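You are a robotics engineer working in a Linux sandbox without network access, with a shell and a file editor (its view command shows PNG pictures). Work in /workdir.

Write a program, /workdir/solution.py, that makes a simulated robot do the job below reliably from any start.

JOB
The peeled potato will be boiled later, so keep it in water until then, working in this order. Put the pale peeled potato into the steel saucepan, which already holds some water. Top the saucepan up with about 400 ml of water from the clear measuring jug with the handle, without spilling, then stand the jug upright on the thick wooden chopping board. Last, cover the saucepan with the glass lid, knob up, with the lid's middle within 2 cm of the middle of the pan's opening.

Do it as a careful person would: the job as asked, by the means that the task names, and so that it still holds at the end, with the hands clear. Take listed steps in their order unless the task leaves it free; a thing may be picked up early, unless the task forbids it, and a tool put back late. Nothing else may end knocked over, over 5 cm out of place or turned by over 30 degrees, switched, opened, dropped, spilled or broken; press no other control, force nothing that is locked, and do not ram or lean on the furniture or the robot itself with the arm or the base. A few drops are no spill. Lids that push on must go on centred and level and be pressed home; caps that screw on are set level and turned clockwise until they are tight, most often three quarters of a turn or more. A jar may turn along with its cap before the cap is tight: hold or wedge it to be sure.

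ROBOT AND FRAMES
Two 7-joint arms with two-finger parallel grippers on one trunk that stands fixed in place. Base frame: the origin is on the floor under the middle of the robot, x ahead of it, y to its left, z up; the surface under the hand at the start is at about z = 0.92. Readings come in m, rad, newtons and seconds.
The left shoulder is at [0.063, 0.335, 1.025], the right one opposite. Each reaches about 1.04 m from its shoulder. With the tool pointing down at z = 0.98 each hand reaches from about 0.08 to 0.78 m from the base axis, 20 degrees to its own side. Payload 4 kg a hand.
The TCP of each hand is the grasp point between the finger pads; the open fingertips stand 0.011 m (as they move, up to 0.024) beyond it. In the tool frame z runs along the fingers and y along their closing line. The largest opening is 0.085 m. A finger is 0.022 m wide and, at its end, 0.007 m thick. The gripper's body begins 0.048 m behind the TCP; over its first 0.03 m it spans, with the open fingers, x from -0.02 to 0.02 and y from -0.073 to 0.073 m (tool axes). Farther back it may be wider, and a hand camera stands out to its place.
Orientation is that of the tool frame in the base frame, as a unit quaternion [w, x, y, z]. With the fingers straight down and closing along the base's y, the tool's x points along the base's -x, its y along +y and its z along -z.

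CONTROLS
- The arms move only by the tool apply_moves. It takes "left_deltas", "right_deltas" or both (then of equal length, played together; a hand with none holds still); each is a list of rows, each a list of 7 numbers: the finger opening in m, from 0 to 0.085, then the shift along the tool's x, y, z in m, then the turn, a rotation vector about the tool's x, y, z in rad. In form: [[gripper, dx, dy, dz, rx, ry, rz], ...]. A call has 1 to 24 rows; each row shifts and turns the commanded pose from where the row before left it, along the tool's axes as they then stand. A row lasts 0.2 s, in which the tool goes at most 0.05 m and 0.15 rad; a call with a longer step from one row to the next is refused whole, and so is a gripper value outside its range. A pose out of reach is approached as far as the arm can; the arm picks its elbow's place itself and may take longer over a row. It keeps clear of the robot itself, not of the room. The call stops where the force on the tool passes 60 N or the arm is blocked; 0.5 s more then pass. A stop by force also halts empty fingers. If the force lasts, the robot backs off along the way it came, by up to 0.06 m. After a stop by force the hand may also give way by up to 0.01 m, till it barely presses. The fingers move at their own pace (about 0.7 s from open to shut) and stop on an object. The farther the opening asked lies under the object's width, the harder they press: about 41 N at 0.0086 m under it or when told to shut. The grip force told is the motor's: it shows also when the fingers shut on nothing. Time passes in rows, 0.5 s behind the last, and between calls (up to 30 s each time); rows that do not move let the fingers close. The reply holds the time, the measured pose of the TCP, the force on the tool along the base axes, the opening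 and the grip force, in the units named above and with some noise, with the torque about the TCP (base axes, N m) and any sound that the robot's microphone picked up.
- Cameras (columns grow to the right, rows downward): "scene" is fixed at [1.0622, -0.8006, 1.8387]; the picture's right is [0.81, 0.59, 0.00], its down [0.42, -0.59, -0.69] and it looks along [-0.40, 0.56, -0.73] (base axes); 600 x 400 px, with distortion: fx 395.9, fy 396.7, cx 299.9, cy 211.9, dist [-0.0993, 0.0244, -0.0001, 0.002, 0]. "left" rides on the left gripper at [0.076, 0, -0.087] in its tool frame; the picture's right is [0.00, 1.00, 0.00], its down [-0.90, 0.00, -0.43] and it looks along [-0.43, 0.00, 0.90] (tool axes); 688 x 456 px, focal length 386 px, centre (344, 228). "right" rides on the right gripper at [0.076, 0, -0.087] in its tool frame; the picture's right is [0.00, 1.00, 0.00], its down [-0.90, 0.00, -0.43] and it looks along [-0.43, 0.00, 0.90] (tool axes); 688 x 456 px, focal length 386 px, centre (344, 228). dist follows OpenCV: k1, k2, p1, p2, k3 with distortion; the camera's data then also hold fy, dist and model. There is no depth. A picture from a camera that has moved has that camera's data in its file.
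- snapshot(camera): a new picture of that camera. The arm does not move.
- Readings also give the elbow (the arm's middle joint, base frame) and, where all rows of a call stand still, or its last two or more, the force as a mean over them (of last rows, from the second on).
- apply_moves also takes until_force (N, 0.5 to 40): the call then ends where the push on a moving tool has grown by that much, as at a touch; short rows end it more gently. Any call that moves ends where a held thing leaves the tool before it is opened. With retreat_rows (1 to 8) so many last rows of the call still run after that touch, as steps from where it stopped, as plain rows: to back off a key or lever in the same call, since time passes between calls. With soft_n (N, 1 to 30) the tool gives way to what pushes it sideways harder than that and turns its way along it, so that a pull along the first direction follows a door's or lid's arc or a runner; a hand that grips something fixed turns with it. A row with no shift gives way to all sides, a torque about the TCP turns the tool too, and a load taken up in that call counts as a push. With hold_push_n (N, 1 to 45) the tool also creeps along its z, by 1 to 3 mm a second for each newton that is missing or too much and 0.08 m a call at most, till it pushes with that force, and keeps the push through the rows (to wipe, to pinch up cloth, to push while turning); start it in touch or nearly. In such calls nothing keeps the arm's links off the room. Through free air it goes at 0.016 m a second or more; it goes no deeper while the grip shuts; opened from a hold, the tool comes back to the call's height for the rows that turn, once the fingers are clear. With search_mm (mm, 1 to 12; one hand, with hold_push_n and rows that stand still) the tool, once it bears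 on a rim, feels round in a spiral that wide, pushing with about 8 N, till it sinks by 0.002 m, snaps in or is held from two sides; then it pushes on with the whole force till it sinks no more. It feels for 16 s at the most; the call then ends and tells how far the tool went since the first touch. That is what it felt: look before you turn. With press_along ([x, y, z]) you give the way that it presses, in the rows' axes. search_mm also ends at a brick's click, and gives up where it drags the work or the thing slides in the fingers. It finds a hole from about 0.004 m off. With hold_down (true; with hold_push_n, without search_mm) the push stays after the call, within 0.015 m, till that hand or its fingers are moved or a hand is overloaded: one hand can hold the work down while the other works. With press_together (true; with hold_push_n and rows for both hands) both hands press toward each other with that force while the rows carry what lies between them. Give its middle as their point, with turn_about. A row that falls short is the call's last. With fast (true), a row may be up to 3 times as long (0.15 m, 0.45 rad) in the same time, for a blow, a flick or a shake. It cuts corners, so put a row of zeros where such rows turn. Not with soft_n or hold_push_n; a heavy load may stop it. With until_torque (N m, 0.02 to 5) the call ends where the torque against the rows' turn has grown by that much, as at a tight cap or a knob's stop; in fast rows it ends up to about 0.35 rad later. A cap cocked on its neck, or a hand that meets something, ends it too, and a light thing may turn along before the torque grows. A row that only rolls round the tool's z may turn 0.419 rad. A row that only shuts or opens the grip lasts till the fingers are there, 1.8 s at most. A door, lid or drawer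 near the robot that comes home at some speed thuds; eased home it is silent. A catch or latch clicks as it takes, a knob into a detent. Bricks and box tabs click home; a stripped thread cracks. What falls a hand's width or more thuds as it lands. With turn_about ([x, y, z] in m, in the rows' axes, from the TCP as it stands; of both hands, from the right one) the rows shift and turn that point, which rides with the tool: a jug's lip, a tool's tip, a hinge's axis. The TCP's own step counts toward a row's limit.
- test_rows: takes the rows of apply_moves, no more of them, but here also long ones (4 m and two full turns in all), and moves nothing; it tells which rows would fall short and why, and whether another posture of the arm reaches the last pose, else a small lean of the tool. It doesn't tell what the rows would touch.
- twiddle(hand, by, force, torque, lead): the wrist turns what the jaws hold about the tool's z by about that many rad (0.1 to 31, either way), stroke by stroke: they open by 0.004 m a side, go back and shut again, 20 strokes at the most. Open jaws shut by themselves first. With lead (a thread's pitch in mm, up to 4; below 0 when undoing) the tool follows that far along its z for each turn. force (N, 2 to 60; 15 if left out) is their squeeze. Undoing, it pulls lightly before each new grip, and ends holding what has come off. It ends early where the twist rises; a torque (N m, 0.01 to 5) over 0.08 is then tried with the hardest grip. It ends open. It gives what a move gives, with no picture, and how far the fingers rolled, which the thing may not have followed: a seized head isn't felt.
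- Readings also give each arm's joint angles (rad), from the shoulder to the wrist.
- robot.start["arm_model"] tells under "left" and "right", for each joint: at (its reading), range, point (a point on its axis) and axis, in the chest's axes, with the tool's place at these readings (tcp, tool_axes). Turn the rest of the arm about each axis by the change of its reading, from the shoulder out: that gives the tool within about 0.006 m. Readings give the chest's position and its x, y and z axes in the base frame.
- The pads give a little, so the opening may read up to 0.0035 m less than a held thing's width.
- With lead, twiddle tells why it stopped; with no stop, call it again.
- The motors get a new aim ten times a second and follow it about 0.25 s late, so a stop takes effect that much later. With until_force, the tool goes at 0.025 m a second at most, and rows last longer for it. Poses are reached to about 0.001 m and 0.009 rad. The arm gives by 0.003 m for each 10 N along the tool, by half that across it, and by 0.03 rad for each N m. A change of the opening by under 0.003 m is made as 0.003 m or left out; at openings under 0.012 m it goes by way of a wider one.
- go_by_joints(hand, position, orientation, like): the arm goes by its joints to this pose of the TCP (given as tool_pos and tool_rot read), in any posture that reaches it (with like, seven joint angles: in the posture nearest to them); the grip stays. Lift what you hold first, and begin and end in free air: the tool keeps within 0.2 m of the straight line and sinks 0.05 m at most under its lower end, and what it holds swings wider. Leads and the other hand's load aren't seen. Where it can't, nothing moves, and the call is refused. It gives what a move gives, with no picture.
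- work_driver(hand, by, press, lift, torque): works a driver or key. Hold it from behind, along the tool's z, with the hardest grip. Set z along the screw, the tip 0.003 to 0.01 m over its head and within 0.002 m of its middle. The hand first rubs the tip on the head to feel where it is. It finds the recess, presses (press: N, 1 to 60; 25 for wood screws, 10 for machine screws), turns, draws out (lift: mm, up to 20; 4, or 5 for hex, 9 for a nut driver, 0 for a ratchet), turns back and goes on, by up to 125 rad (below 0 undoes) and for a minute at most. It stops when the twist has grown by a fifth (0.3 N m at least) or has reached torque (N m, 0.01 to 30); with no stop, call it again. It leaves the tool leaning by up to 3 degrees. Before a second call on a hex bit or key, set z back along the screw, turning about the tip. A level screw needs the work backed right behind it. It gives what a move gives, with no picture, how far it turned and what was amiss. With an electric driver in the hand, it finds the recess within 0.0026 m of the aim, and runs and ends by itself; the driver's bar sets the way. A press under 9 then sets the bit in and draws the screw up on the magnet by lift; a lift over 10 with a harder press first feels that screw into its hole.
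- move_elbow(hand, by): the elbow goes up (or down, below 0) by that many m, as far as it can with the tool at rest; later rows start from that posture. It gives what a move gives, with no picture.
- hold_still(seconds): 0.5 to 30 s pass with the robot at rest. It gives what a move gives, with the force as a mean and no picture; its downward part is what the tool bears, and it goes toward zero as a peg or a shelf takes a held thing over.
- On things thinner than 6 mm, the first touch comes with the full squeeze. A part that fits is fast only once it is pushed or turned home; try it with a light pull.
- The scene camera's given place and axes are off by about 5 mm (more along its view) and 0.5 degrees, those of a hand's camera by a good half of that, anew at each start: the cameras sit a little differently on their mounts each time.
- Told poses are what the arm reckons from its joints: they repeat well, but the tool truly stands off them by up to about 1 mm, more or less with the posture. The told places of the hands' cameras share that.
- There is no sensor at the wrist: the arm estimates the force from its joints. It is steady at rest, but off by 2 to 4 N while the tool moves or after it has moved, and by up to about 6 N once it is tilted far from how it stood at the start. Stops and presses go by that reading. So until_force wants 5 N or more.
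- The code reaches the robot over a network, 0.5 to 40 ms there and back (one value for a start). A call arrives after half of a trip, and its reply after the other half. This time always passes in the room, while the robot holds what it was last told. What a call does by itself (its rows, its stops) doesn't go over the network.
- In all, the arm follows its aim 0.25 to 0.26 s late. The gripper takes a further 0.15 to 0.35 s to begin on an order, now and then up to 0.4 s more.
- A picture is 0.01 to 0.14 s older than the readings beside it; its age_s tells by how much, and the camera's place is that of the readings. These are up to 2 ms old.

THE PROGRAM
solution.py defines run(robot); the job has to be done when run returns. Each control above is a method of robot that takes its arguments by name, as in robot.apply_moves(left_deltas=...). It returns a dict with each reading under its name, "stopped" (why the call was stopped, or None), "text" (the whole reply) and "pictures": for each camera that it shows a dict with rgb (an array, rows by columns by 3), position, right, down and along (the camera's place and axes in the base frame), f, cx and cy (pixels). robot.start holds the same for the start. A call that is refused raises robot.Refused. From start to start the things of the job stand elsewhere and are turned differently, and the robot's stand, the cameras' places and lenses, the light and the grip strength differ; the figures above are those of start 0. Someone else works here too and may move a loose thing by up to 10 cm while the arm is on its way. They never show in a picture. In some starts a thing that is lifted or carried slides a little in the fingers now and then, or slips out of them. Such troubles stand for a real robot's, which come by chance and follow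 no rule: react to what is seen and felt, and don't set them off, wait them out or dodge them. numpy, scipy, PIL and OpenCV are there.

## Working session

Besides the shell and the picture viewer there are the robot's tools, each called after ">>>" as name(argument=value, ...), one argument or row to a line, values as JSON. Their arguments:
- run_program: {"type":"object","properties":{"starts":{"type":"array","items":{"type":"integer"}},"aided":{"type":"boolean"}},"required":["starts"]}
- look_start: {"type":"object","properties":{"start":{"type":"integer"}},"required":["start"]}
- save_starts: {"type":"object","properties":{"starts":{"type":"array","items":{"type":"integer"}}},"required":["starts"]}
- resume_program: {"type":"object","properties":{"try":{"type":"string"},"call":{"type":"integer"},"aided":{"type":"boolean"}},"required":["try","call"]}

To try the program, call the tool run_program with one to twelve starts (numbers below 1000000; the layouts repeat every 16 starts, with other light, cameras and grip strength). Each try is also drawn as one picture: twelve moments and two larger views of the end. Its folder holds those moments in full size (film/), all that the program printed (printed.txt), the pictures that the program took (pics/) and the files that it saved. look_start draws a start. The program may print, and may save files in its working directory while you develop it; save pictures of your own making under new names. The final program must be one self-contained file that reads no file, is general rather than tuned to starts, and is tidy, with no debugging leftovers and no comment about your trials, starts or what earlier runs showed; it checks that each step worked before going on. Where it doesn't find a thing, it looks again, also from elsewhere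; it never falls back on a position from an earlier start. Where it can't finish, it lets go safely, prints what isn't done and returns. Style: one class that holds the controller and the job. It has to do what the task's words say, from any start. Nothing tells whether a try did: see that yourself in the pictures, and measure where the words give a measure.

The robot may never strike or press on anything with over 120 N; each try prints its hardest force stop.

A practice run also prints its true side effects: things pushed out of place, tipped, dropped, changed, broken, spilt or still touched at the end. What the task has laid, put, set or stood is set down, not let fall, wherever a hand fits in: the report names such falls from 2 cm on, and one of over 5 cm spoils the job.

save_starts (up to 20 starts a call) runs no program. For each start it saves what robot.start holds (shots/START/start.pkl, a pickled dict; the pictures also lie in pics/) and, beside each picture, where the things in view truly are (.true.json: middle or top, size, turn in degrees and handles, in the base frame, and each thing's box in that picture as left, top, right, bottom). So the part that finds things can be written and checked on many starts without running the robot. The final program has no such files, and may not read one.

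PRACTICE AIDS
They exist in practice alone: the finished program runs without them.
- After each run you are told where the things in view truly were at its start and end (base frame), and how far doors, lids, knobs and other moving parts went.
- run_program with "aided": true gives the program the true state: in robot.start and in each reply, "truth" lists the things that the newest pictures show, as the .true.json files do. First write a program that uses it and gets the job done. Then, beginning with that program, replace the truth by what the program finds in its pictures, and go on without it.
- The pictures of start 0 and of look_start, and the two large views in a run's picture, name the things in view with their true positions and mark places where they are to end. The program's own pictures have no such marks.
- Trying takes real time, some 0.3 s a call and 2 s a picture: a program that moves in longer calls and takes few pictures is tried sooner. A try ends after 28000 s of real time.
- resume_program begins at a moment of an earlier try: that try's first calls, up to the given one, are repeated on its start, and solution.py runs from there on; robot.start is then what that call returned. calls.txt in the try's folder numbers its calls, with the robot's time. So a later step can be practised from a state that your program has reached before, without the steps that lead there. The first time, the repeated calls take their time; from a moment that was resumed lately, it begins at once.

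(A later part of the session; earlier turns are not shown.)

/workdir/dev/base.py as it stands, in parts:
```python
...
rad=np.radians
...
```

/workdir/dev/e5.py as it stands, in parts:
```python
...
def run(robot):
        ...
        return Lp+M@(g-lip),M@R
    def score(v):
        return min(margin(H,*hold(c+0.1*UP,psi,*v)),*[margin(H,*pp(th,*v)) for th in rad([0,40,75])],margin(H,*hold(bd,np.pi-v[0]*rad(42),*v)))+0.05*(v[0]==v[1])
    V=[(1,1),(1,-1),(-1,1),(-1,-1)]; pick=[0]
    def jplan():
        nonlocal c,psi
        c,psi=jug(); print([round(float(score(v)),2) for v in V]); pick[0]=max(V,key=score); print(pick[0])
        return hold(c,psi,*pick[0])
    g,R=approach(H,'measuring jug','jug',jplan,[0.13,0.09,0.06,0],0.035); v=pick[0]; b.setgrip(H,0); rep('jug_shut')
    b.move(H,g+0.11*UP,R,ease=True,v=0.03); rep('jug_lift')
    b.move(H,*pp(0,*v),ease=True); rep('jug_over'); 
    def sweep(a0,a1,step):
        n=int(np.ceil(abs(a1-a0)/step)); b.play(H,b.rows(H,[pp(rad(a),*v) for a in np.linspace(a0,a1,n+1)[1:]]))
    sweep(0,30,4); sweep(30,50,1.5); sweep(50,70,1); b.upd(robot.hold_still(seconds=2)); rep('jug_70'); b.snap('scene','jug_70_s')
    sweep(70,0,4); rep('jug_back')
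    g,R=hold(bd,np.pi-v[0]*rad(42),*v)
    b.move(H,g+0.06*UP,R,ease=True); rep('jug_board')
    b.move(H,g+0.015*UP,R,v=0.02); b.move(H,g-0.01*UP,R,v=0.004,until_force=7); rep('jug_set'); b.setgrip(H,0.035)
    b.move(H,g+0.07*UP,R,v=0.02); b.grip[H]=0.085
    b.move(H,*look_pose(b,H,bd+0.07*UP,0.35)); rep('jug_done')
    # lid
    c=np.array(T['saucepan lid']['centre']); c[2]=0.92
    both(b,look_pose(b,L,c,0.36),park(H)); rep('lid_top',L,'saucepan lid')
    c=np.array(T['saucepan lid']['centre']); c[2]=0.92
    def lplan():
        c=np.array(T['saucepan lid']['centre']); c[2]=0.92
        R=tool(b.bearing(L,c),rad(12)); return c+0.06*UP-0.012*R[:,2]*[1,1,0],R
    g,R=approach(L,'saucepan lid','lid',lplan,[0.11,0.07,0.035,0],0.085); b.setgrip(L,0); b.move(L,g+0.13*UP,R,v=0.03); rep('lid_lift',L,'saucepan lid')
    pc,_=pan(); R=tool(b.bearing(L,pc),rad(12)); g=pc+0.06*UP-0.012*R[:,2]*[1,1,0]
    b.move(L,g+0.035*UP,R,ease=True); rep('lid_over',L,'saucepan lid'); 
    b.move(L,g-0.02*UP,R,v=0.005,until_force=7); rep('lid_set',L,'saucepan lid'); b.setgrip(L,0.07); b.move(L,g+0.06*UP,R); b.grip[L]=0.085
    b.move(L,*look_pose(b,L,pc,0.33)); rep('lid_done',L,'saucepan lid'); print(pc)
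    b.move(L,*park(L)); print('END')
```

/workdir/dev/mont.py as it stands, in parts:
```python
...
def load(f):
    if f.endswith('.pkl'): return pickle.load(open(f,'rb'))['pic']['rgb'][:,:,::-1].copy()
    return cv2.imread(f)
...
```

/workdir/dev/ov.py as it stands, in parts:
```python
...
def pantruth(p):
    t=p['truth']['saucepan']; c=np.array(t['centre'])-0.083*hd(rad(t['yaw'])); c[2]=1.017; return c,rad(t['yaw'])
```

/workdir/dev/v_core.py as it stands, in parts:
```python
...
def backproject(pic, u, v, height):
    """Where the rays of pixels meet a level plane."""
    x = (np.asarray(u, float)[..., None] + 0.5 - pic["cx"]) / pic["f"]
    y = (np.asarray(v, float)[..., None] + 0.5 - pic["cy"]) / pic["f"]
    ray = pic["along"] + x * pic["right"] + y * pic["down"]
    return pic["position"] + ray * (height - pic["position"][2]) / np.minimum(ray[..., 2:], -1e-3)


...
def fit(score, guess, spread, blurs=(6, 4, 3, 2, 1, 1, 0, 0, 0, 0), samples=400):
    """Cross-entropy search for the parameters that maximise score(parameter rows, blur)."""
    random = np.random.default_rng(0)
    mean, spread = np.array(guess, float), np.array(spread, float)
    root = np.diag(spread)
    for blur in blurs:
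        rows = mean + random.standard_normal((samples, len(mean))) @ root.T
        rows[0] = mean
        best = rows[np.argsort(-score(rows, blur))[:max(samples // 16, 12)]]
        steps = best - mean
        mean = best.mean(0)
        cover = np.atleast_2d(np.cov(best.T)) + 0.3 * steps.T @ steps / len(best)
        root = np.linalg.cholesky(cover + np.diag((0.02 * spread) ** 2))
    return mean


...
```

```bash
mkdir -p /workdir/dev/src && cd /workdir/dev/src && cat > a_head.py <<'E'
"""Keep a peeled potato in water: potato into the saucepan, 400 ml from the jug, jug onto
the board, lid onto the pan.

Poses are 4 x 4 matrices in the base frame. A thing's pose has its origin under its middle,
z up and x along its handle. Things are found by fitting their outlines to the pictures of
the hand cameras. Lengths are in m, angles in rad and volumes in ml.
"""
import cv2
import numpy as np
from numpy import radians as rad
from numpy.linalg import inv, norm
from scipy.spatial.transform import Rotation, Slerp

TABLE = 0.92
AMOUNT = 400.0
ATTEMPTS = 6
UP = np.array([0.0, 0.0, 1.0])
SIDE = {"left": 1, "right": -1}
OTHER = {"left": "right", "right": "left"}
OPEN = 0.085

BOARD = np.array([0.2145, 0.22, 0.04])       # half length, half width, thickness
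POTATO = np.array([0.054, 0.027, 0.0235])    # half axes
PAN_FLOOR, PAN_SEAT = 0.005, 0.086           # heights at which the potato and the lid rest
JUG_LIP = np.array([-0.069, 0.0, 0.145])


# Geometry

def unit(v):
    return v / norm(v, axis=-1, keepdims=True)


def wrap(angle):
    return (angle + np.pi) % (2 * np.pi) - np.pi


def heading(angle):
    """Level unit vectors at azimuths."""
    return np.stack([np.cos(angle), np.sin(angle), np.zeros_like(angle, float)], -1)


def azimuth(v):
    return np.arctan2(v[..., 1], v[..., 0])


def turn(rotvec):
    return Rotation.from_rotvec(rotvec).as_matrix()


def frame(place=(0, 0, 0), axes=np.eye(3)):
    """Poses from places and axes."""
    pose = np.zeros(np.broadcast_shapes(np.shape(place)[:-1], axes.shape[:-2]) + (4, 4))
    pose[..., :3, :3], pose[..., :3, 3], pose[..., 3, 3] = axes, place, 1
    return pose


def upright(place, yaw):
    return frame(place, turn(np.multiply.outer(yaw, UP)))


def raised(pose, height):
    return frame(np.multiply.outer(height, UP)) @ pose


def origin(pose):
    return pose[..., :3, 3]


def yaw_of(pose):
    """The turn about the vertical that is left of a pose once its lean is taken out."""
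    return np.arctan2(pose[1, 0] - pose[0, 1], pose[0, 0] + pose[1, 1])


def tilt_of(pose):
    return np.arccos(np.clip(pose[2, 2], -1, 1))


def apart(pose, other):
    """Level distance between two poses."""
    return norm(origin(pose)[..., :2] - origin(other)[..., :2], axis=-1)


def placed(poses, points):
    """Points that are given in a pose's axes, for one pose or many."""
    return points @ poses[..., :3, :3].swapaxes(-1, -2) + origin(poses)[..., None, :]


def grid(*values):
    return np.stack(np.meshgrid(*values, indexing="ij"), -1).reshape(-1, len(values))


def fit(score, guess, spread, blurs, samples=200):
    """Cross-entropy search for the parameters that maximise score(parameter rows, blur)."""
    random = np.random.default_rng(0)
    mean, spread = np.array(guess, float), np.array(spread, float)
    root = np.diag(spread)
    for blur in blurs:
        rows = mean + random.standard_normal((samples, len(mean))) @ root.T
        rows[0] = mean
        best = rows[np.argsort(-score(rows, blur))[:samples // 16]]
        steps = best - mean
        mean = best.mean(0)
        cover = np.cov(best.T) + 0.3 * steps.T @ steps / len(best)
        root = np.linalg.cholesky(cover + np.diag((0.02 * spread) ** 2))
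    return mean


# Outlines: arrays of points and of their tangents

def ring(radius, height, count=60):
    angles = np.arange(count) * 2 * np.pi / count
    return np.array([radius * heading(angles) + height * UP, heading(angles + np.pi / 2)])


def line(start, end, count):
    points = np.linspace(start, end, 2 * count + 1)[1::2]
    return np.array([points, np.tile(unit(np.subtract(end, start)), (count, 1))])


def join(*outlines):
    return np.concatenate(outlines, 1)


def jug_outline():
    """The rim with its spout, the top of the handle and the foot."""
    angles = rad(np.arange(-180, 180, 4))
    spout = np.cos(np.clip(angles / rad(33), -1, 1) * np.pi / 2) ** 2
    radii = 0.0595 + 0.0111 * spout * (1 - 0.35 * np.clip(np.abs(angles) / rad(15), 0, 1) ** 2)
    rim = radii[:, None] * heading(angles + np.pi) + 0.1445 * UP
    handle = [line([0.064, y, 0.135], [0.095, y, 0.135], 8) for y in (-0.01, 0.01)]
    return join([rim, unit(np.roll(rim, -1, 0) - np.roll(rim, 1, 0))], *handle, ring(0.049, 0.006, 30))


def jug_scale():
    """Points on the red lines and figures that are printed on the jug's wall."""
    strokes = [(-76.5, -69, 0.124)]
    for long, short in (0.124, 0.1113), (0.098, 0.0848), (0.0712, 0.0568), (0.042, 0.0258):
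        strokes += [(-110.3, -94, long), (-110.3, -101, short)]
        strokes += [(-91, -78, long + step) for step in (-0.002, 0, 0.002)]
    return np.vstack([(0.051 + 0.072 * z) * heading(rad(np.arange(first, last, 1.5))) + z * UP
                      for first, last, z in strokes])


def board_outline(count):
    corners = BOARD * [[-1, -1, 1], [-1, 1, 1], [1, 1, 1], [1, -1, 1]]
    return join(*(line(start, end, count) for start, end in zip(corners, np.roll(corners, -1, 0))))


RIM = {"saucepan": ring(0.08925, 0.0915),
       "lid": join(ring(0.08925, 0.0115, 30), ring(0.07825, 0.012, 30), ring(0.019, 0.058, 30)),
       "jug": ring(0.0595, 0.1445),
       "bowl": ring(0.095, 0.125)}
OUTLINE = {**RIM, "jug": jug_outline()}
JUG_SCALE = jug_scale()


E
cat > b_vision.py <<'E'
# Pictures

CAMERA = frame([0.076, 0, -0.087], turn([0, -rad(25.5), 0]) @ turn(rad(90) * UP))    # in the tool's axes


def project(pic, points):
    """Pixel columns and rows of points; those behind the camera land far outside."""
    x, y, depth = np.moveaxis((points - origin(pic["pose"])) @ pic["pose"][:3, :3], -1, 0)
    scale = pic["f"] / np.maximum(depth, 1e-3)
    return pic["cx"] - 0.5 + scale * x, pic["cy"] - 0.5 + scale * y


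def backproject(pic, pixels, height):
    """Where the rays of pixels meet a level plane."""
    slopes = (pixels + 0.5 - [pic["cx"], pic["cy"]]) / pic["f"]
    rays = np.column_stack([slopes, np.ones(len(slopes))]) @ pic["pose"][:3, :3].T
    eye = origin(pic["pose"])
    return eye + rays * (height - eye[2]) / np.minimum(rays[:, 2:], -1e-3)


def sample(pic, image, points):
    """Values of an image of the picture's size where points show in it; zero outside."""
    shape, size = points.shape[:-1], points.size // 3
    maps = [np.resize(np.float32(np.clip(a, -9, 9999)), (size // 1024 + 1, 1024)) for a in project(pic, points)]
    values = cv2.remap(image, *maps, cv2.INTER_LINEAR).reshape((-1,) + image.shape[2:])
    return values[:size].reshape(shape + image.shape[2:])


def smooth(image, blur):
    return cv2.GaussianBlur(image.astype(np.float32), (0, 0), blur)


def finger_mask(pic, opening):
    """1 where a hand camera sees past its own fingers, else 0."""
    mask = np.ones(pic["rgb"].shape[:2], np.uint8)
    gap = max(1450 * opening - 8, 0)
    tip = np.interp(opening, [0.0, 0.05, OPEN], [258, 262, 284])
    finger = np.array([[0, tip], [60, tip], [115, tip + 55], [170, tip + 85], [310, 460], [15, 460], [0, tip + 60]])
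    for side in (-1, 1):
        cv2.fillPoly(mask, [np.int32((finger + [gap, 0]) * [side, 1] + [pic["cx"], 0])], 0)
    return mask.astype(np.float32)


def mount_error(pic, tool):
    """How far a hand camera sits off its nominal place, from where it sees the open finger pads."""
    inner, outer, rear, tip = 0.04385, 0.0491, -0.0267, 0.0073
    sides = [([inner, rear], [inner, tip], [1, 0]), ([outer, rear], [outer, tip - 0.008], [-1, 0]),
             ([inner, rear], [outer, rear], [0, 1]), ([inner, tip], [outer, tip], [0, -1])]
    mirror = np.array([[1, -1, 1], [1, 1, 1]])[:, None, None]
    points = mirror * [line([0.011, *start], [0.011, *end], 10)[0] for start, end, _ in sides]
    inward = mirror * [[[0, *way]] for _, _, way in sides]

    def score(shifts, blur):
        image = np.log(smooth(pic["rgb"].mean(2), 0.7 + blur) + 10)
        within, beside = (sample(pic, image, placed(tool, points + step * inward - shifts[:, None, None, None]))
                          for step in (0.00025 * (1 + blur), -0.00025 * (1 + blur)))
        contrast = (within - beside).mean(-1)
        return (contrast[..., :2] + 0.5 * np.minimum(np.abs(contrast[..., 2:]), 0.2)).sum((1, 2))

    return fit(score, np.zeros(3), [0.003] * 3, (5, 4, 3, 2, 1, 1, 0, 0, 0), 400)


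def edge_field(pic, blur):
    """Per pixel: the edge's direction as a double-angle vector up to 1 long, and the visibility."""
    fields = pic.setdefault("edges", {})
    if not fields:
        image = smooth(pic["rgb"], 0.8)
        gx, gy = cv2.Sobel(image, -1, 1, 0), cv2.Sobel(image, -1, 0, 1)
        tensor = smooth(np.stack([gx * gx - gy * gy, 2 * gx * gy, gx * gx + gy * gy], -1).sum(2), 1.0)
        energy = tensor[..., 2]
        scale = cv2.dilate(energy, np.ones((5, 5))) + 2.0 * np.percentile(energy, 25) + 100.0
        fields[0] = np.dstack([tensor[..., :2] / scale[..., None], np.ones_like(scale)]) * pic["clear"][..., None]
    if blur not in fields:
        fields[blur] = smooth(fields[0], blur)
    return fields[blur]


def match(pics, outline, poses, blur=0):
    """How well the pictures have edges along an outline at each pose, up to 1."""
    points, ahead = placed(poses, outline[0]), placed(poses, outline[0] + 1e-4 * outline[1])
    support = seen = 0
    for pic in pics:
        du, dv = np.subtract(project(pic, ahead), project(pic, points))
        cos, sin, clear = np.moveaxis(sample(pic, edge_field(pic, blur), points), -1, 0)
        support += ((cos * (dv * dv - du * du) - sin * 2 * du * dv) / (du * du + dv * dv + 1e-12)).sum(-1)
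        seen += clear.sum(-1)
    return support / np.maximum(seen, 0.6 * outline.shape[1])


def refine(pic, kind, pose):
    """(score, pose) of a round thing that stands within a few mm of a pose."""
    def poses(rows):
        return pose @ upright(rows * [1, 1, 0], rows[..., 2] * (kind == "jug"))

    best = poses(fit(lambda rows, blur: match([pic], OUTLINE[kind], poses(rows), blur),
                     np.zeros(3), [0.002, 0.002, 0.05], (3, 1.5, 1.5, 0, 0, 0)))
    return match([pic], OUTLINE[kind], best), best


def round_things(pic, kind, places, count=4):
    """(score, pose) of the best fits of a round thing among the places where it could stand."""
    places = places[sample(pic, np.ones_like(pic["clear"]), places + RIM[kind][0].mean(0)) > 0]
    scores = match([pic], RIM[kind], frame(places), 1.5) if len(places) else []
    found = []
    while len(found) < count and len(places):
        place = places[np.argmax(scores)]
        poses = upright(place, rad(np.arange(0, 360 if kind == "jug" else 1, 3)))
        found.append(refine(pic, kind, poses[np.argmax(match([pic], OUTLINE[kind], poses, 1.5))]))
        others = norm(places - place, axis=1) > 0.025
        places, scores = places[others], scores[others]
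    return found


def potatoes(pic, floor):
    """(score, pose) of the pale yellow ovals that could be the potato lying at a height."""
    red, green, blue = np.moveaxis(smooth(pic["rgb"], 1.5), 2, 0)
    hue = (green - blue) / np.maximum(red - blue + 8, 1) * np.clip((red - blue - 10) / 15, 0, 1)
    hue[blue > 225] = 1
    found = []
    for level in np.arange(0.56, 0.86, 0.02):
        mask = cv2.morphologyEx(np.uint8((hue > level) * pic["clear"]), cv2.MORPH_OPEN, np.ones((7, 7)))
        for contour in cv2.findContours(mask, cv2.RETR_EXTERNAL, cv2.CHAIN_APPROX_SIMPLE)[0]:
            area, hull = cv2.contourArea(contour), cv2.convexHull(contour)
            if area < 400:
                continue
            m = cv2.moments(np.float32(backproject(pic, hull[:, 0], floor + POTATO[2])[:, :2]))
            place = np.array([m["m10"] / m["m00"], m["m01"] / m["m00"], floor])
            ray = place + POTATO[2] * UP - origin(pic["pose"])
            stretch = POTATO[2] * ray[:2] / ray[2]
            spread = 4 * np.array([[m["mu20"], m["mu11"]], [m["mu11"], m["mu02"]]]) / m["m00"]
            squares, axes = np.linalg.eigh(spread - np.outer(stretch, stretch))
            misfit = np.abs(np.sqrt(np.maximum(squares[::-1], 0)) / POTATO[:2] - 1).sum()
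            found.append((1 - misfit - 2 * (1 - area / cv2.contourArea(hull)), upright(place, azimuth(axes[:, 1]))))
    return found


def boards(pics, places):
    """(score, pose) of the best fits of the board: a warm-coloured square with a sharp outline."""
    coarse, fine = board_outline(8), board_outline(25)
    images = []
    for pic in pics:
        excess = smooth(pic["rgb"][..., 0], 4) - smooth(pic["rgb"][..., 2], 4)
        warm = np.clip(excess / max(np.percentile(excess, 80), 1), 0, 1)
        images.append(np.dstack([warm * pic["clear"], pic["clear"]]))

    def warmth(poses, size):
        points = placed(poses, coarse[0] * [size, size, 1])
        total = sum(sample(pic, image, points).sum(1) for pic, image in zip(pics, images))
        return total[:, 0] / np.maximum(total[:, 1], 0.4 * coarse.shape[1])

    def poses_of(rows):
        return upright(rows * [1, 1, 0] + TABLE * UP, rows[..., 2])

    def score(rows, blur):
        poses = poses_of(rows)
        contrast = (warmth(poses, 0.5) + warmth(poses, 0.9)) / 2 - warmth(poses, 1.12)
        return contrast + match(pics, fine if blur < 4 else coarse, poses, blur)

    starts = np.vstack([places * [1, 1, 0] + yaw * UP for yaw in rad(np.arange(-45, 45, 7.5))])
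    fits = np.array([fit(score, start, [0.012, 0.012, 0.06], (4, 4, 3, 3, 1.5, 1.5, 0, 0))
                     for start in starts[np.argsort(-score(starts, 6))[:20:4]]])
    return list(zip(score(fits, 0), poses_of(fits)))


def with_handle(pic, pan):
    """The saucepan's pose, turned to where a bright bar leaves its rim."""
    poses = upright(origin(pan), rad(np.arange(0, 360, 2)))
    image = np.dstack([np.log(smooth(pic["rgb"][..., 2], 1.5) + 20), pic["clear"]])
    values = np.array([sample(pic, image, placed(poses, np.linspace([0.10, y, 0.084], [0.17, y, 0.093], 12)))
                       for y in (0, -0.017, 0.017)])
    contrast = np.clip(values[0, ..., 0] - values[1:, ..., 0].max(0), -0.3, 0.6) * values[..., 1].min(0)
    return poses[np.argmax(contrast.mean(1))]


def jug_in_hand(pic, tool, grip):
    """(score, pose in the tool's axes) of the pinched jug, from its red scale.

    From the way it was gripped it may have slid, spun about its own axis and rolled on the pads.
    """
    red, green, blue = np.moveaxis(smooth(pic["rgb"], 0.8), 2, 0)
    excess = (red - green - 1.2 * np.abs(green - blue)) / (red + 30)
    strokes = np.clip(cv2.morphologyEx(excess, cv2.MORPH_TOPHAT, np.ones((9, 9))) / 0.25, 0, 1) * (excess > 0.03)
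    distance = norm(placed(tool @ grip, JUG_SCALE) - origin(pic["pose"]), axis=-1)

    def grips(rows):
        slide, spin, roll, shift = rows.T
        slip = frame(np.outer(slide, UP) + np.outer(shift, [1, 0, 0]), turn(np.outer(roll, [0, 1, 0])))
        return slip @ grip @ upright([0, 0, 0], spin)

    def score(rows, blur):
        points = placed(tool @ grips(rows), JUG_SCALE)
        weights = (distance / norm(points - origin(pic["pose"]), axis=-1)) ** 1.5
        return (sample(pic, smooth(strokes, blur + 0.5), points) * weights).mean(1)

    starts = grid(np.arange(-0.003, 0.045, 0.003), rad(np.arange(-20, 21, 2.5)), rad(np.arange(-9, 19, 3.0)), 0.0)
    fits = np.array([fit(score, start, [0.002, 0.03, 0.03, 0.0005], (2, 1, 1, 0, 0))
                     for start in starts[np.argsort(-score(starts, 3))[:24:4]]])
    return max(zip(score(fits, 0), grips(fits)), key=lambda item: item[0])


def lid_in_hand(pic, tool, grip):
    """(score, pose in the tool's axes) of the lid, whose knob may have slid and rolled on the pads."""
    def grips(rows):
        return frame(rows[..., :3], turn(rows[..., 3:] * [0, 1, 0])) @ grip

    best = grips(fit(lambda rows, blur: match([pic], OUTLINE["lid"], tool @ grips(rows), blur),
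                     np.zeros(4), [0.004, 0.001, 0.004, 0.06], (8, 6, 4, 3, 1.5, 1.5, 0, 0, 0), 400))
    return match([pic], OUTLINE["lid"], tool @ best), best


def water_lines(views, levels):
    """How clearly (picture, jug pose) views show a water line at each height in the jug."""
    return np.array([np.mean([match([pic], ring(0.0478 + 0.069 * level, level), jug) for pic, jug in views])
                     for level in levels])


E
cat > /tmp/v/tv.py <<'E'
import sys,pickle,time,functools
exec(open('/workdir/dev/src/a_head.py').read()+open('/workdir/dev/src/b_vision.py').read())
np.set_printoptions(suppress=True,linewidth=200,precision=4)
RUNS=[f'006_start{k}' for k in (0,1,2,3,4,7,8,11)]
def tp(st,h):
    q=st[h+'_tool_rot']; return frame(st[h+'_tool_pos'],Rotation.from_quat(np.roll(q,-1)).as_matrix())
@functools.lru_cache(None)
def mount(run,h):
    p=view(run,'far_'+h[0],False); return frame(mount_error(p,p['tool']))@CAMERA
def view(run,name,cal=True):
    d=pickle.load(open(f'/workdir/runs/{run}/{name}.pkl','rb')); p=dict(d['pic']); st=d['st']
    h=min(SIDE,key=lambda h:norm(np.array(st[h+'_tool_pos'])-p['position']))
    p['tool']=tp(st,h); p['pose']=p['tool']@(mount(run,h) if cal else CAMERA); p['clear']=finger_mask(p,st[h+'_gripper_width']); p['truth']=d['truth']
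    return p
def truth(p,kind):
    T=p['truth']
    if kind=='jug': t=T['measuring jug']; y=rad(t['yaw']); c=np.array(t['centre'])-0.0145*heading(y)
    if kind=='saucepan': t=T['saucepan']; y=rad(t['yaw']); c=np.array(t['centre'])-0.083*heading(y)
    if kind=='lid': t=T['saucepan lid']; y=0.; c=np.array(t['centre'])
    if kind=='potato': t=T['peeled potato']; y=rad(t['yaw']); c=np.array(t['centre']); c[2]-=0.022; return upright(c,y)
    if kind in('board','bowl'): t=T['chopping board']; y=0.; c=np.array(t['centre'])+([0.001,0.01,0] if kind=='bowl' else 0)
    c[2]=t['foot_top_z'][0]; return upright(c,y)
def err(P,T): return f"{(origin(P)-origin(T))[:2]*1000} {np.degrees(wrap(yaw_of(P)-yaw_of(T))):.0f}"
def near(T,r,z=None,step=0.004):
    s=np.arange(-r,r+1e-6,step); return grid(s+T[0,3]+.0013,s+T[1,3]-.0009,T[2,3] if z is None else z)
E
cat > /tmp/v/t1.py <<'E'
exec(open('/tmp/v/tv.py').read())
np.set_printoptions(precision=1)
print(CAMERA.round(3).tolist(), len(JUG_SCALE))
for kind,names in [('saucepan',['near_l','pan_top','pot_done']),('lid',['near_l','lid_top','lid_hover00','lid_hover02','lid_hover03','lid_done']),('jug',['near_r','jug_top','jug_hover00','jug_hover01','jug_hover02','jug_done']),('bowl',['far_r'])]:
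  for n in names:
    out=[]; t0=time.time()
    for run in RUNS:
        p=view(run,n); T=truth(p,kind)
        f=sorted(round_things(p,kind,near(T,0.12)),key=lambda i:-i[0]); P=f[0][1]
        if kind=='saucepan': P=with_handle(p,P)
        out.append(f"{f[0][0]:.2f}/{max(s for s,q in f if apart(q,P)>0.012):.2f} {err(P,T)}")
    print(kind,n,' | '.join(out),f'{(time.time()-t0)/8:.2f}s')
E
python /tmp/v/t1.py
```

```text
[[0.0, -0.903, -0.431, 0.076], [1.0, 0.0, 0.0, 0.0], [0.0, -0.431, 0.903, -0.087], [0.0, 0.0, 0.0, 1.0]] 185
saucepan near_l 0.75/0.24 [-2.2 -2.2] -2 | 0.82/0.23 [-2.9  0.5] 0 | 0.83/0.25 [1.  1.3] 0 | 0.81/0.18 [-0.2  1.3] -2 | 0.83/0.24 [0.7 0.5] 0 | 0.80/0.22 [1.7 0.5] -2 | 0.77/0.29 [-0.8 -0.3] -1 | 0.76/0.25 [-2.2  0. ] -2 0.22s
saucepan pan_top 0.79/0.27 [-1.7  0.1] -2 | 0.83/0.26 [-2.3  1.6] -2 | 0.85/0.26 [0.8 1.4] -2 | 0.81/0.26 [0.1 1.4] -2 | 0.77/0.21 [1.  0.3] -2 | 0.82/0.25 [ 1.3 -0.1] 0 | 0.80/0.22 [ 0.1 -0.5] 1 | 0.83/0.25 [-0.9  1.3] -2 0.12s
saucepan pot_done 0.82/0.25 [-1.8 -0.8] -2 | 0.83/0.24 [-2.6  1.2] -2 | 0.86/0.27 [1.2 2.1] -2 | 0.82/0.22 [0.1 0.9] -2 | 0.79/0.23 [0.9 0.1] -2 | 0.84/0.26 [1.3 0.4] 0 | 0.83/0.28 [ 0.7 -0.5] 1 | 0.85/0.25 [-0.7  1.8] -2 0.12sTraceback (most recent call last):
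  File "/tmp/v/t1.py", line 11, in <module>
    out.append(f"{f[0][0]:.2f}/{max(s for s,q in f if apart(q,P)>0.012):.2f} {err(P,T)}")
                                ~~~^^^^^^^^^^^^^^^^^^^^^^^^^^^^^^^^^^^^
ValueError: max() iterable argument is empty
```

```bash
cd /workdir; sed -i 's/max(s for s,q in f if apart(q,P)>0.012)/max([0]+[s for s,q in f if apart(q,P)>0.012])/' /tmp/v/t1.py; python /tmp/v/t1.py | tail -n +5
cat > /tmp/v/t2.py <<'E'
exec(open('/tmp/v/tv.py').read())
np.set_printoptions(precision=1)
wide=grid(np.arange(0.45,1.0,0.02),np.arange(-0.5,0.5,0.02),TABLE)
for names in (['far_l','far_r'],['far_l','far_r','near_l','near_r'],['far_l'],['near_l','near_r']):
    out=[]; t0=time.time()
    for run in RUNS:
        ps=[view(run,n) for n in names]; T=truth(ps[0],'board')
        f=sorted(boards(ps,wide),key=lambda i:-i[0]); out.append(f"{f[0][0]:.2f} {err(f[0][1],T)}")
    print(names,' | '.join(out),f'{(time.time()-t0)/8:.2f}s')
for n,fl in [('far_l',.96),('far_r',.96),('pot_hover00',.96),('pot_hover02',.96),('pot_hover03',.96),('pot_done',.925),('lid_done',.925)]:
    out=[]
    for run in RUNS:
        p=view(run,n); T=truth(p,'potato'); f=sorted(potatoes(p,fl),key=lambda i:-i[0])
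        out.append(f"{f[0][0]:.2f}/{max([0]+[s for s,q in f if apart(q,T)>0.03]):.2f} {err(f[0][1],T)}" if f else '-')
    print(n,' | '.join(out))
E
python /tmp/v/t2.py
```

```text
lid near_l 0.70/0.19 [-1.8 -2.1] 0 | 0.71/0.17 [-3.7 -0. ] 0 | 0.70/0.13 [-0.2  0.9] 0 | 0.65/0.11 [-1.9  1.5] 0 | 0.67/0.30 [0.2 0.1] 0 | 0.66/0.15 [ 1.5 -0.8] 0 | 0.68/0.13 [ 1.5 -1.3] 0 | 0.68/0.00 [-2.  1.] 0 0.11s
lid lid_top 0.69/0.15 [-1.5 -1.1] 0 | 0.69/0.14 [-2.7  0.8] 0 | 0.69/0.14 [-0.1  1.1] 0 | 0.70/0.13 [-1.8  0.3] 0 | 0.67/0.16 [-0.3  0.4] 0 | 0.69/0.14 [-0.3  1.1] 0 | 0.72/0.16 [ 0.3 -0.3] 0 | 0.72/0.12 [-1.   0.8] 0 0.11s
lid lid_hover00 0.76/0.16 [-0.9 -0.9] 0 | 0.74/0.12 [-2.1  0.6] 0 | 0.76/0.13 [0.2 0.8] 0 | 0.76/0.16 [-1.2  0.7] 0 | 0.75/0.12 [-0.5  0.4] 0 | 0.73/0.14 [-0.5  0.5] 0 | 0.75/0.17 [ 0.4 -0.7] 0 | 0.76/0.15 [-0.8  0.6] 0 0.11s
lid lid_hover02 0.76/0.13 [-0.6 -1. ] 0 | 0.66/0.18 [-1.4  0.1] 0 | 0.75/0.16 [0.2 0.7] 0 | 0.75/0.15 [-0.5  0.5] 0 | 0.75/0.10 [-0.3  0.2] 0 | 0.75/0.12 [-0.1 -0. ] 0 | 0.71/0.14 [ 0.4 -0.8] 0 | 0.73/0.11 [-0.3  0.4] 0 0.11s
lid lid_hover03 0.60/0.15 [-0.6 -0.7] 0 | 0.54/0.15 [-1.4  0.2] 0 | 0.58/0.17 [0.2 0.7] 0 | 0.62/0.13 [-0.5  0.3] 0 | 0.67/0.15 [-0.   0.1] 0 | 0.63/0.11 [-0.3  0.2] 0 | 0.64/0.12 [ 0.6 -0.6] 0 | 0.63/0.11 [-0.2  0.4] 0 0.11s
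lid lid_done 0.56/0.14 [-1.3 -0.2] 0 | 0.59/0.12 [-1.6  1.9] 0 | 0.60/0.27 [1.7 1.2] 0 | 0.60/0.13 [-0.7  2.3] 0 | 0.58/0.21 [-0.3  0.8] 0 | 0.58/0.14 [-0.1 -0.4] 0 | 0.57/0.18 [-0.7 -0.9] 0 | 0.57/0.23 [-0.2  2. ] 0 0.13s
jug near_r 0.64/0.23 [-1.5 -0. ] -0 | 0.63/0.18 [-2.8  2. ] 1 | 0.64/0.17 [-1.1 -1.7] 0 | 0.52/0.16 [-1.6 -0.6] -0 | 0.51/0.18 [-0.3 -0.6] 1 | 0.58/0.21 [-1.7 -0.6] 1 | 0.61/0.21 [-0.4  1.7] 0 | 0.58/0.21 [-0.8 -1.5] -0 0.24s
jug jug_top 0.64/0.25 [-0.8  0.2] -0 | 0.64/0.21 [-1.2  0.4] 1 | 0.62/0.17 [-0.8 -1.3] 1 | 0.61/0.21 [-0.4  0.9] -1 | 0.58/0.23 [-0.7  0.3] 1 | 0.65/0.19 [-0.8 -0.9] 0 | 0.58/0.21 [0.9 0.3] 0 | 0.67/0.22 [ 0.6 -0.8] 0 0.14s
jug jug_hover00 0.60/0.21 [ 0.  -0.2] -2 | 0.58/0.22 [ 0.9 -0.2] -1 | 0.49/0.25 [-1.4  0.1] -1 | 0.53/0.15 [-0.2  1.2] 1 | 0.54/0.26 [-0.2  0.7] 1 | 0.56/0.18 [0.9 1.2] -1 | 0.55/0.22 [-0.6  0.7] -1 | 0.54/0.24 [-0.3  0.1] 0 0.13s
jug jug_hover01 0.56/0.21 [-0.  -0.1] -1 | 0.53/0.28 [0.3 0. ] -2 | 0.47/0.15 [-0.6  0.9] -1 | 0.52/0.16 [-0.1  1.1] 1 | 0.53/0.20 [-1.2  0.2] 1 | 0.48/0.14 [0.1 0.9] -1 | 0.53/0.19 [-1.1  0.5] 0 | 0.52/0.22 [-0.7  0.5] -2 0.14s
jug jug_hover02 0.54/0.22 [ 0.1 -0. ] -2 | 0.49/0.25 [0.5 0. ] -2 | 0.45/0.17 [-0.7  0.7] -1 | 0.48/0.18 [-0.3  1.3] 0 | 0.51/0.20 [-1.   0.6] 1 | 0.43/0.22 [1.4 2. ] 86 | 0.50/0.14 [-0.8  0.6] -2 | 0.51/0.18 [-0.6  0.2] -2 0.15s
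jug jug_done 0.46/0.25 [-0.9 -0.1] 0 | 0.48/0.29 [-1.8 -0.5] 0 | 0.49/0.31 [-1.1 -1.5] -1 | 0.18/0.14 [119.9 -67.5] 53 | 0.49/0.26 [-1.2  1. ] -0 | 0.48/0.26 [-0.9 -1.2] -0 | 0.48/0.27 [-0.4  0.6] 1 | 0.50/0.30 [-1.1  0.3] 1 0.14s
bowl far_r 0.53/0.30 [2.1 0.8] 0 | 0.54/0.26 [-3.2 -1.2] 0 | 0.63/0.26 [ 0.7 -2.3] 0 | 0.57/0.23 [-2.5 -2.4] 0 | 0.60/0.27 [-0.6 -0.7] 0 | 0.65/0.22 [-0.4 -1.2] 0 | 0.63/0.31 [1.3 0.9] 0 | 0.61/0.23 [0.2 0.5] 0 0.10s
['far_l', 'far_r'] 0.76 [-3.4 -0.3] 0 | 0.67 [ -6.1 -11.2] -0 | 0.65 [ -0.4 -12.3] -0 | 0.78 [-1.6  0.9] 0 | 0.53 [ 7.7 -5.4] -3 | 0.69 [ -0.8 -12.3] -0 | 0.75 [-0.8 -1.6] -0 | 0.82 [-1.6  0.5] 0 0.87s
['far_l', 'far_r', 'near_l', 'near_r'] 0.79 [-3.4 -0.4] 0 | 0.77 [-3.   0.9] 0 | 0.71 [ -0.5 -12.4] -0 | 0.83 [-1.   0.8] -0 | 0.70 [ -0.7 -11.1] -0 | 0.81 [-0.9 -0.8] -0 | 0.82 [-0.5 -1.5] -0 | 0.91 [-1.5  0.7] 0 1.27s
['far_l'] 0.89 [-6.1 -2.3] -0 | 0.63 [ 1.5 -5. ] -3 | 0.58 [ 7.2 -2.2] -2 | 0.77 [-3.8  1.8] 0 | 0.57 [ 7.4 -3.2] -3 | 0.79 [ -0.1 -20.5] -0 | 0.82 [-0.4 -1.5] -0 | 0.83 [-4.4 -0.2] -0 0.30s
['near_l', 'near_r'] 0.50 [-385.7 -162.8] -0 | 0.56 [-369.7 -447.3] -12 | 0.44 [-116.1 -360.4] 5 | 0.51 [-143.9  390.1] -1 | 0.45 [-316.3  466.8] -1 | 0.80 [-24.7  -1.3] -0 | 0.58 [-326.2  308.1] 0 | 0.79 [-24.5  14.7] 0 0.65s
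far_l 0.94/0.00 [-2.2 -2.5] 179 | 0.54/0.00 [-1.  1.] -179 | 0.46/0.00 [3.4 2.2] -178 | 0.59/0.00 [ 8.  -6.7] 166 | 0.63/0.00 [2.6 0.5] -179 | 0.19/0.00 [-4.6 29.5] -127 | 0.63/0.00 [ 7.6 -9. ] 166 | -
far_r 0.62/0.00 [1.1 0.4] 178 | 0.85/0.15 [-2.1  0.2] 177 | 0.95/0.00 [ 0.5 -0.9] 178 | 0.86/0.00 [1.2 1.2] 179 | 0.92/0.00 [-2.3 -1.5] 178 | 0.85/0.00 [0.2 3.8] -173 | 0.81/0.00 [0.3 2.5] -180 | -0.12/0.00 [ 0.2 28.2] -153
pot_hover00 0.97/0.00 [ 1.9 -2.3] -180 | 0.95/0.00 [ 1.1 -2.5] -180 | 0.95/0.00 [ 1.8 -2. ] -179 | 0.97/0.00 [ 0.9 -3.1] 180 | 0.96/0.00 [ 1.2 -1.9] -180 | 0.96/0.00 [ 1.1 -1. ] 180 | 0.97/0.00 [ 0.7 -1.8] 180 | 0.95/0.00 [ 1.7 -1.9] 180
pot_hover02 0.96/0.00 [ 2.9 -4. ] -179 | 0.94/0.00 [ 1.4 -3.6] -180 | 0.96/0.00 [ 2.2 -1.8] -179 | 0.96/0.00 [ 1.9 -4.1] -179 | 0.95/0.00 [ 2.2 -3.9] -180 | 0.95/0.00 [ 1.7 -2.4] 180 | 0.96/0.00 [ 1.5 -3.8] -180 | 0.95/0.00 [ 2.3 -2.8] 180
pot_hover03 0.86/0.00 [  6.  -10.7] -179 | 0.90/0.00 [ 3.6 -7.8] -179 | 0.95/0.00 [ 5.1 -6. ] -179 | 0.90/0.00 [ 5.3 -9.1] -179 | 0.91/0.00 [ 4.5 -7.5] -179 | 0.93/0.00 [ 3.6 -5.5] -179 | 0.88/0.00 [  5.  -10.1] -179 | 0.90/0.00 [ 3.8 -5.9] -179
pot_done 0.90/0.00 [-0.6 -3.6] 179 | 0.92/0.00 [-1.8  0.6] -180 | 0.93/0.00 [2.4 0.9] -180 | 0.89/0.00 [ 0.9 -0.2] -179 | 0.91/0.00 [ 0.7 -0.3] -179 | 0.93/0.00 [ 1.7 -0.3] 180 | 0.93/0.00 [ 1.8 -2.5] 179 | 0.93/0.00 [0.9 0.7] 180
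lid_done -0.23/0.00 [-5.5 22.9] -122 | 0.09/0.00 [ 0.4 -1.4] 180 | 0.14/0.00 [ 3.9 -0.7] -179 | -0.42/0.00 [-9.5 29.2] -80 | -0.37/0.00 [  9.5 -29.6] -105 | -0.15/0.00 [-8.1 30.7] -88 | 0.06/0.00 [ 2.8 -3.7] 179 | -0.37/0.00 [ 11.2 -29.3] -84
```

```bash
cd /workdir; cat > /tmp/v/t3.py <<'E'
exec(open('/tmp/v/tv.py').read())
np.set_printoptions(precision=1)
import matplotlib
E
cat > /tmp/v/t3.py <<'E'
exec(open('/tmp/v/tv.py').read())
np.set_printoptions(precision=1)
levels=np.arange(0.012,0.125,0.0005)
ims=[]
for run in RUNS:
    p=view(run,'jug_hover03'); G=inv(p['tool'])@truth(p,'jug')
    out=[]; prof={}
    for n in ['jug_top','jug_hover00','jug_hover02']:
        q=view(run,n); prof[n]=water_lines([(q,refine(q,'jug',truth(q,'jug'))[1])],levels)
    for n in ['jug_hover03','jug_shut','jug_lift','jug_over','jug_70','jug_back','jug_board','jug_set']:
        q=view(run,n); t0=time.time(); s,g=jug_in_hand(q,q['tool'],G); J=q['tool']@g; t=q['truth']['measuring jug']
        c=placed(J,np.array([[0.0145,0,0.0725]]))[0]
        out.append(f"{s:.2f} {(c-t['centre'])*1000} t{np.degrees(tilt_of(J)):.0f}/{t['tilt']}")
        if n in('jug_hover03','jug_lift','jug_over','jug_back','jug_board'): prof[n]=water_lines([(q,J)],levels)
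    q=view(run,'jug_done'); prof['jug_done']=water_lines([(q,refine(q,'jug',truth(q,'jug'))[1])],levels)
    print(run,' | '.join(out),f'{time.time()-t0:.1f}')
    print('    ',{k[4:]:(round(float(levels[v.argmax()])*1000,1),round(float(v.max()),2)) for k,v in prof.items()})
    im=np.full((9*45+10,480,3),255,np.uint8)
    for i,(k,v) in enumerate(prof.items()):
        cv2.polylines(im,[np.int32(np.column_stack([levels*3800,45*(i+1)-v*70]))],False,(0,0,200)); cv2.putText(im,k[4:],(400,45*(i+1)-15),0,.4,(0,0,0)); cv2.line(im,(0,45*(i+1)),(480,45*(i+1)),(200,200,200))
    for h in range(0,130,10): cv2.line(im,(int(h*3.8),0),(int(h*3.8),420),(220,220,220))
    ims.append(im)
cv2.imwrite('/tmp/v/m.png',np.vstack([np.hstack(ims[:4]),np.hstack(ims[4:])]))
for run in RUNS:
    p=view(run,'lid_hover03'); G=inv(p['tool'])@truth(p,'lid'); out=[]
    for n in ['lid_hover03','lid_lift','lid_over','lid_set']:
        q=view(run,n); s,g=lid_in_hand(q,q['tool'],G); J=q['tool']@g; t=q['truth']['saucepan lid']
        out.append(f"{s:.2f} {(origin(J)+0.029*J[:3,2]-t['centre'])*1000} t{np.degrees(tilt_of(J)):.0f}/{t['tilt']}")
    print(run,' | '.join(out))
E
python /tmp/v/t3.py
```

```text
006_start0 0.60 [-0.6 -0.2  0.4] t0/0 | 0.60 [ 0.9 -0.9  1.4] t0/0 | 0.60 [-0.3  0.   1.9] t1/1 | 0.69 [-0.1 -0.5  1.4] t1/1 | 0.68 [-1.2  0.4  1.4] t68/67 | 0.75 [-0.  -1.2  0.3] t4/4 | 0.47 [-1. -1. -0.] t4/4 | 0.39 [ 0.  -0.9  0.6] t1/2 0.2
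     {'top': (75.5, 0.81), 'hover00': (75.0, 0.66), 'hover02': (75.0, 0.61), 'hover03': (73.0, 0.38), 'lift': (73.5, 0.55), 'over': (73.5, 0.43), 'back': (35.0, 0.44), 'board': (31.5, 0.4), 'done': (30.5, 0.6)}
006_start1 0.60 [0.2 0.1 0.8] t0/0 | 0.59 [ 0.1 -0.1  1. ] t0/0 | 0.51 [-0.9  0.1  0.9] t0/1 | 0.58 [-0.8  1.1  1.5] t1/0 | 0.50 [-0.8  1.2  0. ] t70/70 | 0.71 [-0.2 -0.   2.5] t0/1 | 0.38 [-0.1  0.9  2.3] t1/1 | 0.32 [0.5 0.5 0.7] t1/0 0.3
     {'top': (71.5, 0.8), 'hover00': (71.5, 0.61), 'hover02': (71.5, 0.53), 'hover03': (71.0, 0.41), 'lift': (69.0, 0.51), 'over': (69.5, 0.46), 'back': (22.5, 0.45), 'board': (23.5, 0.37), 'done': (22.0, 0.57)}
006_start2 0.63 [-0.2  0.3  0.6] t0/0 | 0.63 [-0.6 -0.3 -0.5] t0/0 | 0.49 [-1.6 -0.4 -1.3] t1/1 | 0.69 [-0.1  0.8 -0.8] t1/1 | 0.51 [ 0.4 -1.3 -1.5] t69/70 | 0.76 [-0.3  0.9  0.1] t1/1 | 0.36 [ 0.3  0.2 -0.8] t1/1 | 0.30 [ 0.7  0.3 -1.1] t1/0 0.2
     {'top': (76.0, 0.62), 'hover00': (76.5, 0.51), 'hover02': (77.0, 0.59), 'hover03': (76.5, 0.44), 'lift': (75.0, 0.52), 'over': (75.0, 0.41), 'back': (26.0, 0.43), 'board': (23.0, 0.36), 'done': (24.5, 0.59)}
006_start3 0.51 [ 0.4 -0.4  5.1] t0/0 | 0.46 [-0.9  0.8  0.9] t0/0 | 0.08 [-113.1   21.   128.4] t17/0 | 0.03 [-59.1 268.3 112.6] t1/0 | 0.01 [-80.4 263.5  95.1] t55/0 | 0.04 [-50.  261.8 123.5] t16/0 | 0.01 [183.   52.1 107.5] t19/0 | 0.01 [186.2  35.4   1.9] t7/0 0.2
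     {'top': (73.5, 0.78), 'hover00': (73.5, 0.57), 'hover02': (73.0, 0.55), 'hover03': (69.5, 0.3), 'lift': (106.0, 0.03), 'over': (48.0, 0.07), 'back': (80.5, 0.1), 'board': (47.0, 0.08), 'done': (76.0, 0.28)}
006_start4 0.64 [-0.5  0.  -0.6] t0/0 | 0.65 [-0.7 -1.1 -1.3] t1/0 | 0.47 [ 0.  -0.7 -1.4] t2/1 | 0.57 [-0.6  1.2 -0.4] t2/1 | 0.51 [ 1.  -1.4 -0.2] t67/66 | 0.65 [-0.1  0.6 -1.2] t4/4 | 0.44 [ 0.1 -0.9 -2.2] t5/5 | 0.40 [ 0.4 -1.1 -2.4] t4/4 0.2
     {'top': (74.0, 0.72), 'hover00': (73.5, 0.48), 'hover02': (74.0, 0.54), 'hover03': (74.5, 0.44), 'lift': (77.5, 0.3), 'over': (73.0, 0.35), 'back': (32.0, 0.26), 'board': (34.0, 0.4), 'done': (30.5, 0.66)}
006_start7 0.70 [0.3 0.3 0.5] t0/0 | 0.66 [-0.3 -1.   3.7] t1/0 | 0.70 [-0.5 -0.8  2.9] t0/1 | 0.52 [ 0.2 -0.   2.9] t1/1 | 0.56 [-1.3  2.6  2.2] t68/67 | 0.57 [ 0.2 -1.7  1.6] t4/5 | 0.19 [-1.6  0.1 29.9] t0/1 | 0.15 [-1.1 -1.1 28.3] t0/0 0.3
     {'top': (67.5, 0.76), 'hover00': (68.0, 0.64), 'hover02': (68.5, 0.57), 'hover03': (68.0, 0.49), 'lift': (65.5, 0.41), 'over': (65.0, 0.3), 'back': (33.0, 0.32), 'board': (114.0, 0.22), 'done': (29.5, 0.63)}
006_start8 0.57 [-0.2 -0.2 -0.2] t0/0 | 0.58 [0.7 1.  2.4] t0/0 | 0.44 [0.9 1.3 3.8] t1/1 | 0.63 [-0.1 -0.4  2. ] t0/1 | 0.60 [-1.4  2.3  0.5] t70/70 | 0.76 [-0.9  0.2  2. ] t0/0 | 0.38 [-0.3  0.9  3.8] t0/1 | 0.27 [-0.4  0.4  2.8] t0/0 0.3
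     {'top': (68.5, 0.59), 'hover00': (67.0, 0.62), 'hover02': (67.0, 0.48), 'hover03': (65.5, 0.43), 'lift': (65.0, 0.39), 'over': (65.5, 0.34), 'back': (24.5, 0.36), 'board': (22.0, 0.46), 'done': (24.5, 0.57)}
006_start11 0.52 [-0.4 -0.4 -2.4] t1/0 | 0.50 [-0.3 -1.  -3.7] t1/0 | 0.40 [-0.5 -0.9 -4. ] t2/1 | 0.61 [ 1.   2.9 -3.6] t1/1 | 0.47 [ 2.6 -3.7 -2.2] t68/68 | 0.66 [ 0.1  1.7 -3.4] t4/3 | 0.30 [ 1.6  0.6 -3.5] t5/4 | 0.24 [ 0.9  0.9 -4. ] t3/3 0.3
     {'top': (68.0, 0.67), 'hover00': (67.5, 0.54), 'hover02': (67.5, 0.57), 'hover03': (66.5, 0.4), 'lift': (70.5, 0.24), 'over': (70.0, 0.32), 'back': (31.0, 0.36), 'board': (13.5, 0.33), 'done': (28.0, 0.63)}
006_start0 0.74 [-0.5 -0.8 -0.7] t0/0 | 0.77 [-0.2 -0.8 -1.3] t0/0 | 0.69 [-0.8  0.2 -0.4] t0/0 | 0.69 [-0.1 -0.8 -0.4] t0/0
006_start1 0.73 [-0.8 -0.1 -1. ] t1/0 | 0.73 [-0.2  0.5 -0.5] t1/0 | 0.72 [-0.9 -0.2 -1.2] t1/0 | 0.71 [-0.5 -0.2 -1.4] t1/0
006_start2 0.69 [ 0.4  0.6 -0.8] t0/0 | 0.72 [ 0.4  0.5 -1.4] t0/1 | 0.65 [ 0.9  1.5 -0.3] t1/1 | 0.67 [ 1.5  1.6 -0.1] t0/0
006_start3 0.71 [-0.4  0.4 -0.6] t0/0 | 0.68 [ 0.1  0.  -0.9] t0/0 | 0.72 [-0.4  0.6 -0.9] t0/0 | 0.75 [-0.   0.2 -0.7] t1/0
006_start4 0.71 [-0.1  0.1 -0.5] t0/0 | 0.72 [ 0.1 -0.  -0.8] t1/1 | 0.58 [-1.4 -1.1 -0.6] t0/2 | 0.66 [-0.4 -0.8 -0.8] t0/1
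006_start7 0.70 [-0.3  0.2 -0.6] t0/0 | 0.70 [-0.1  0.  -0.4] t0/0 | 0.67 [-0.3  0.3 -0.8] t1/1 | 0.66 [ 0.7 -0.3 -0.5] t0/0
006_start8 0.71 [ 0.4 -0.7 -0.6] t0/0 | 0.72 [ 0.7 -0.6 -0.7] t0/0 | 0.71 [-0.5 -0.3 -0.7] t0/0 | 0.68 [-1.  -0.1 -0.2] t0/0
006_start11 0.69 [ 0.1  0.3 -0.2] t0/0 | 0.63 [-0.6 -1.  -0. ] t1/2 | 0.36 [-0.   2.2 -3.2] t1/5 | 0.47 [-1.5 -1.3 -0.6] t1/3
```

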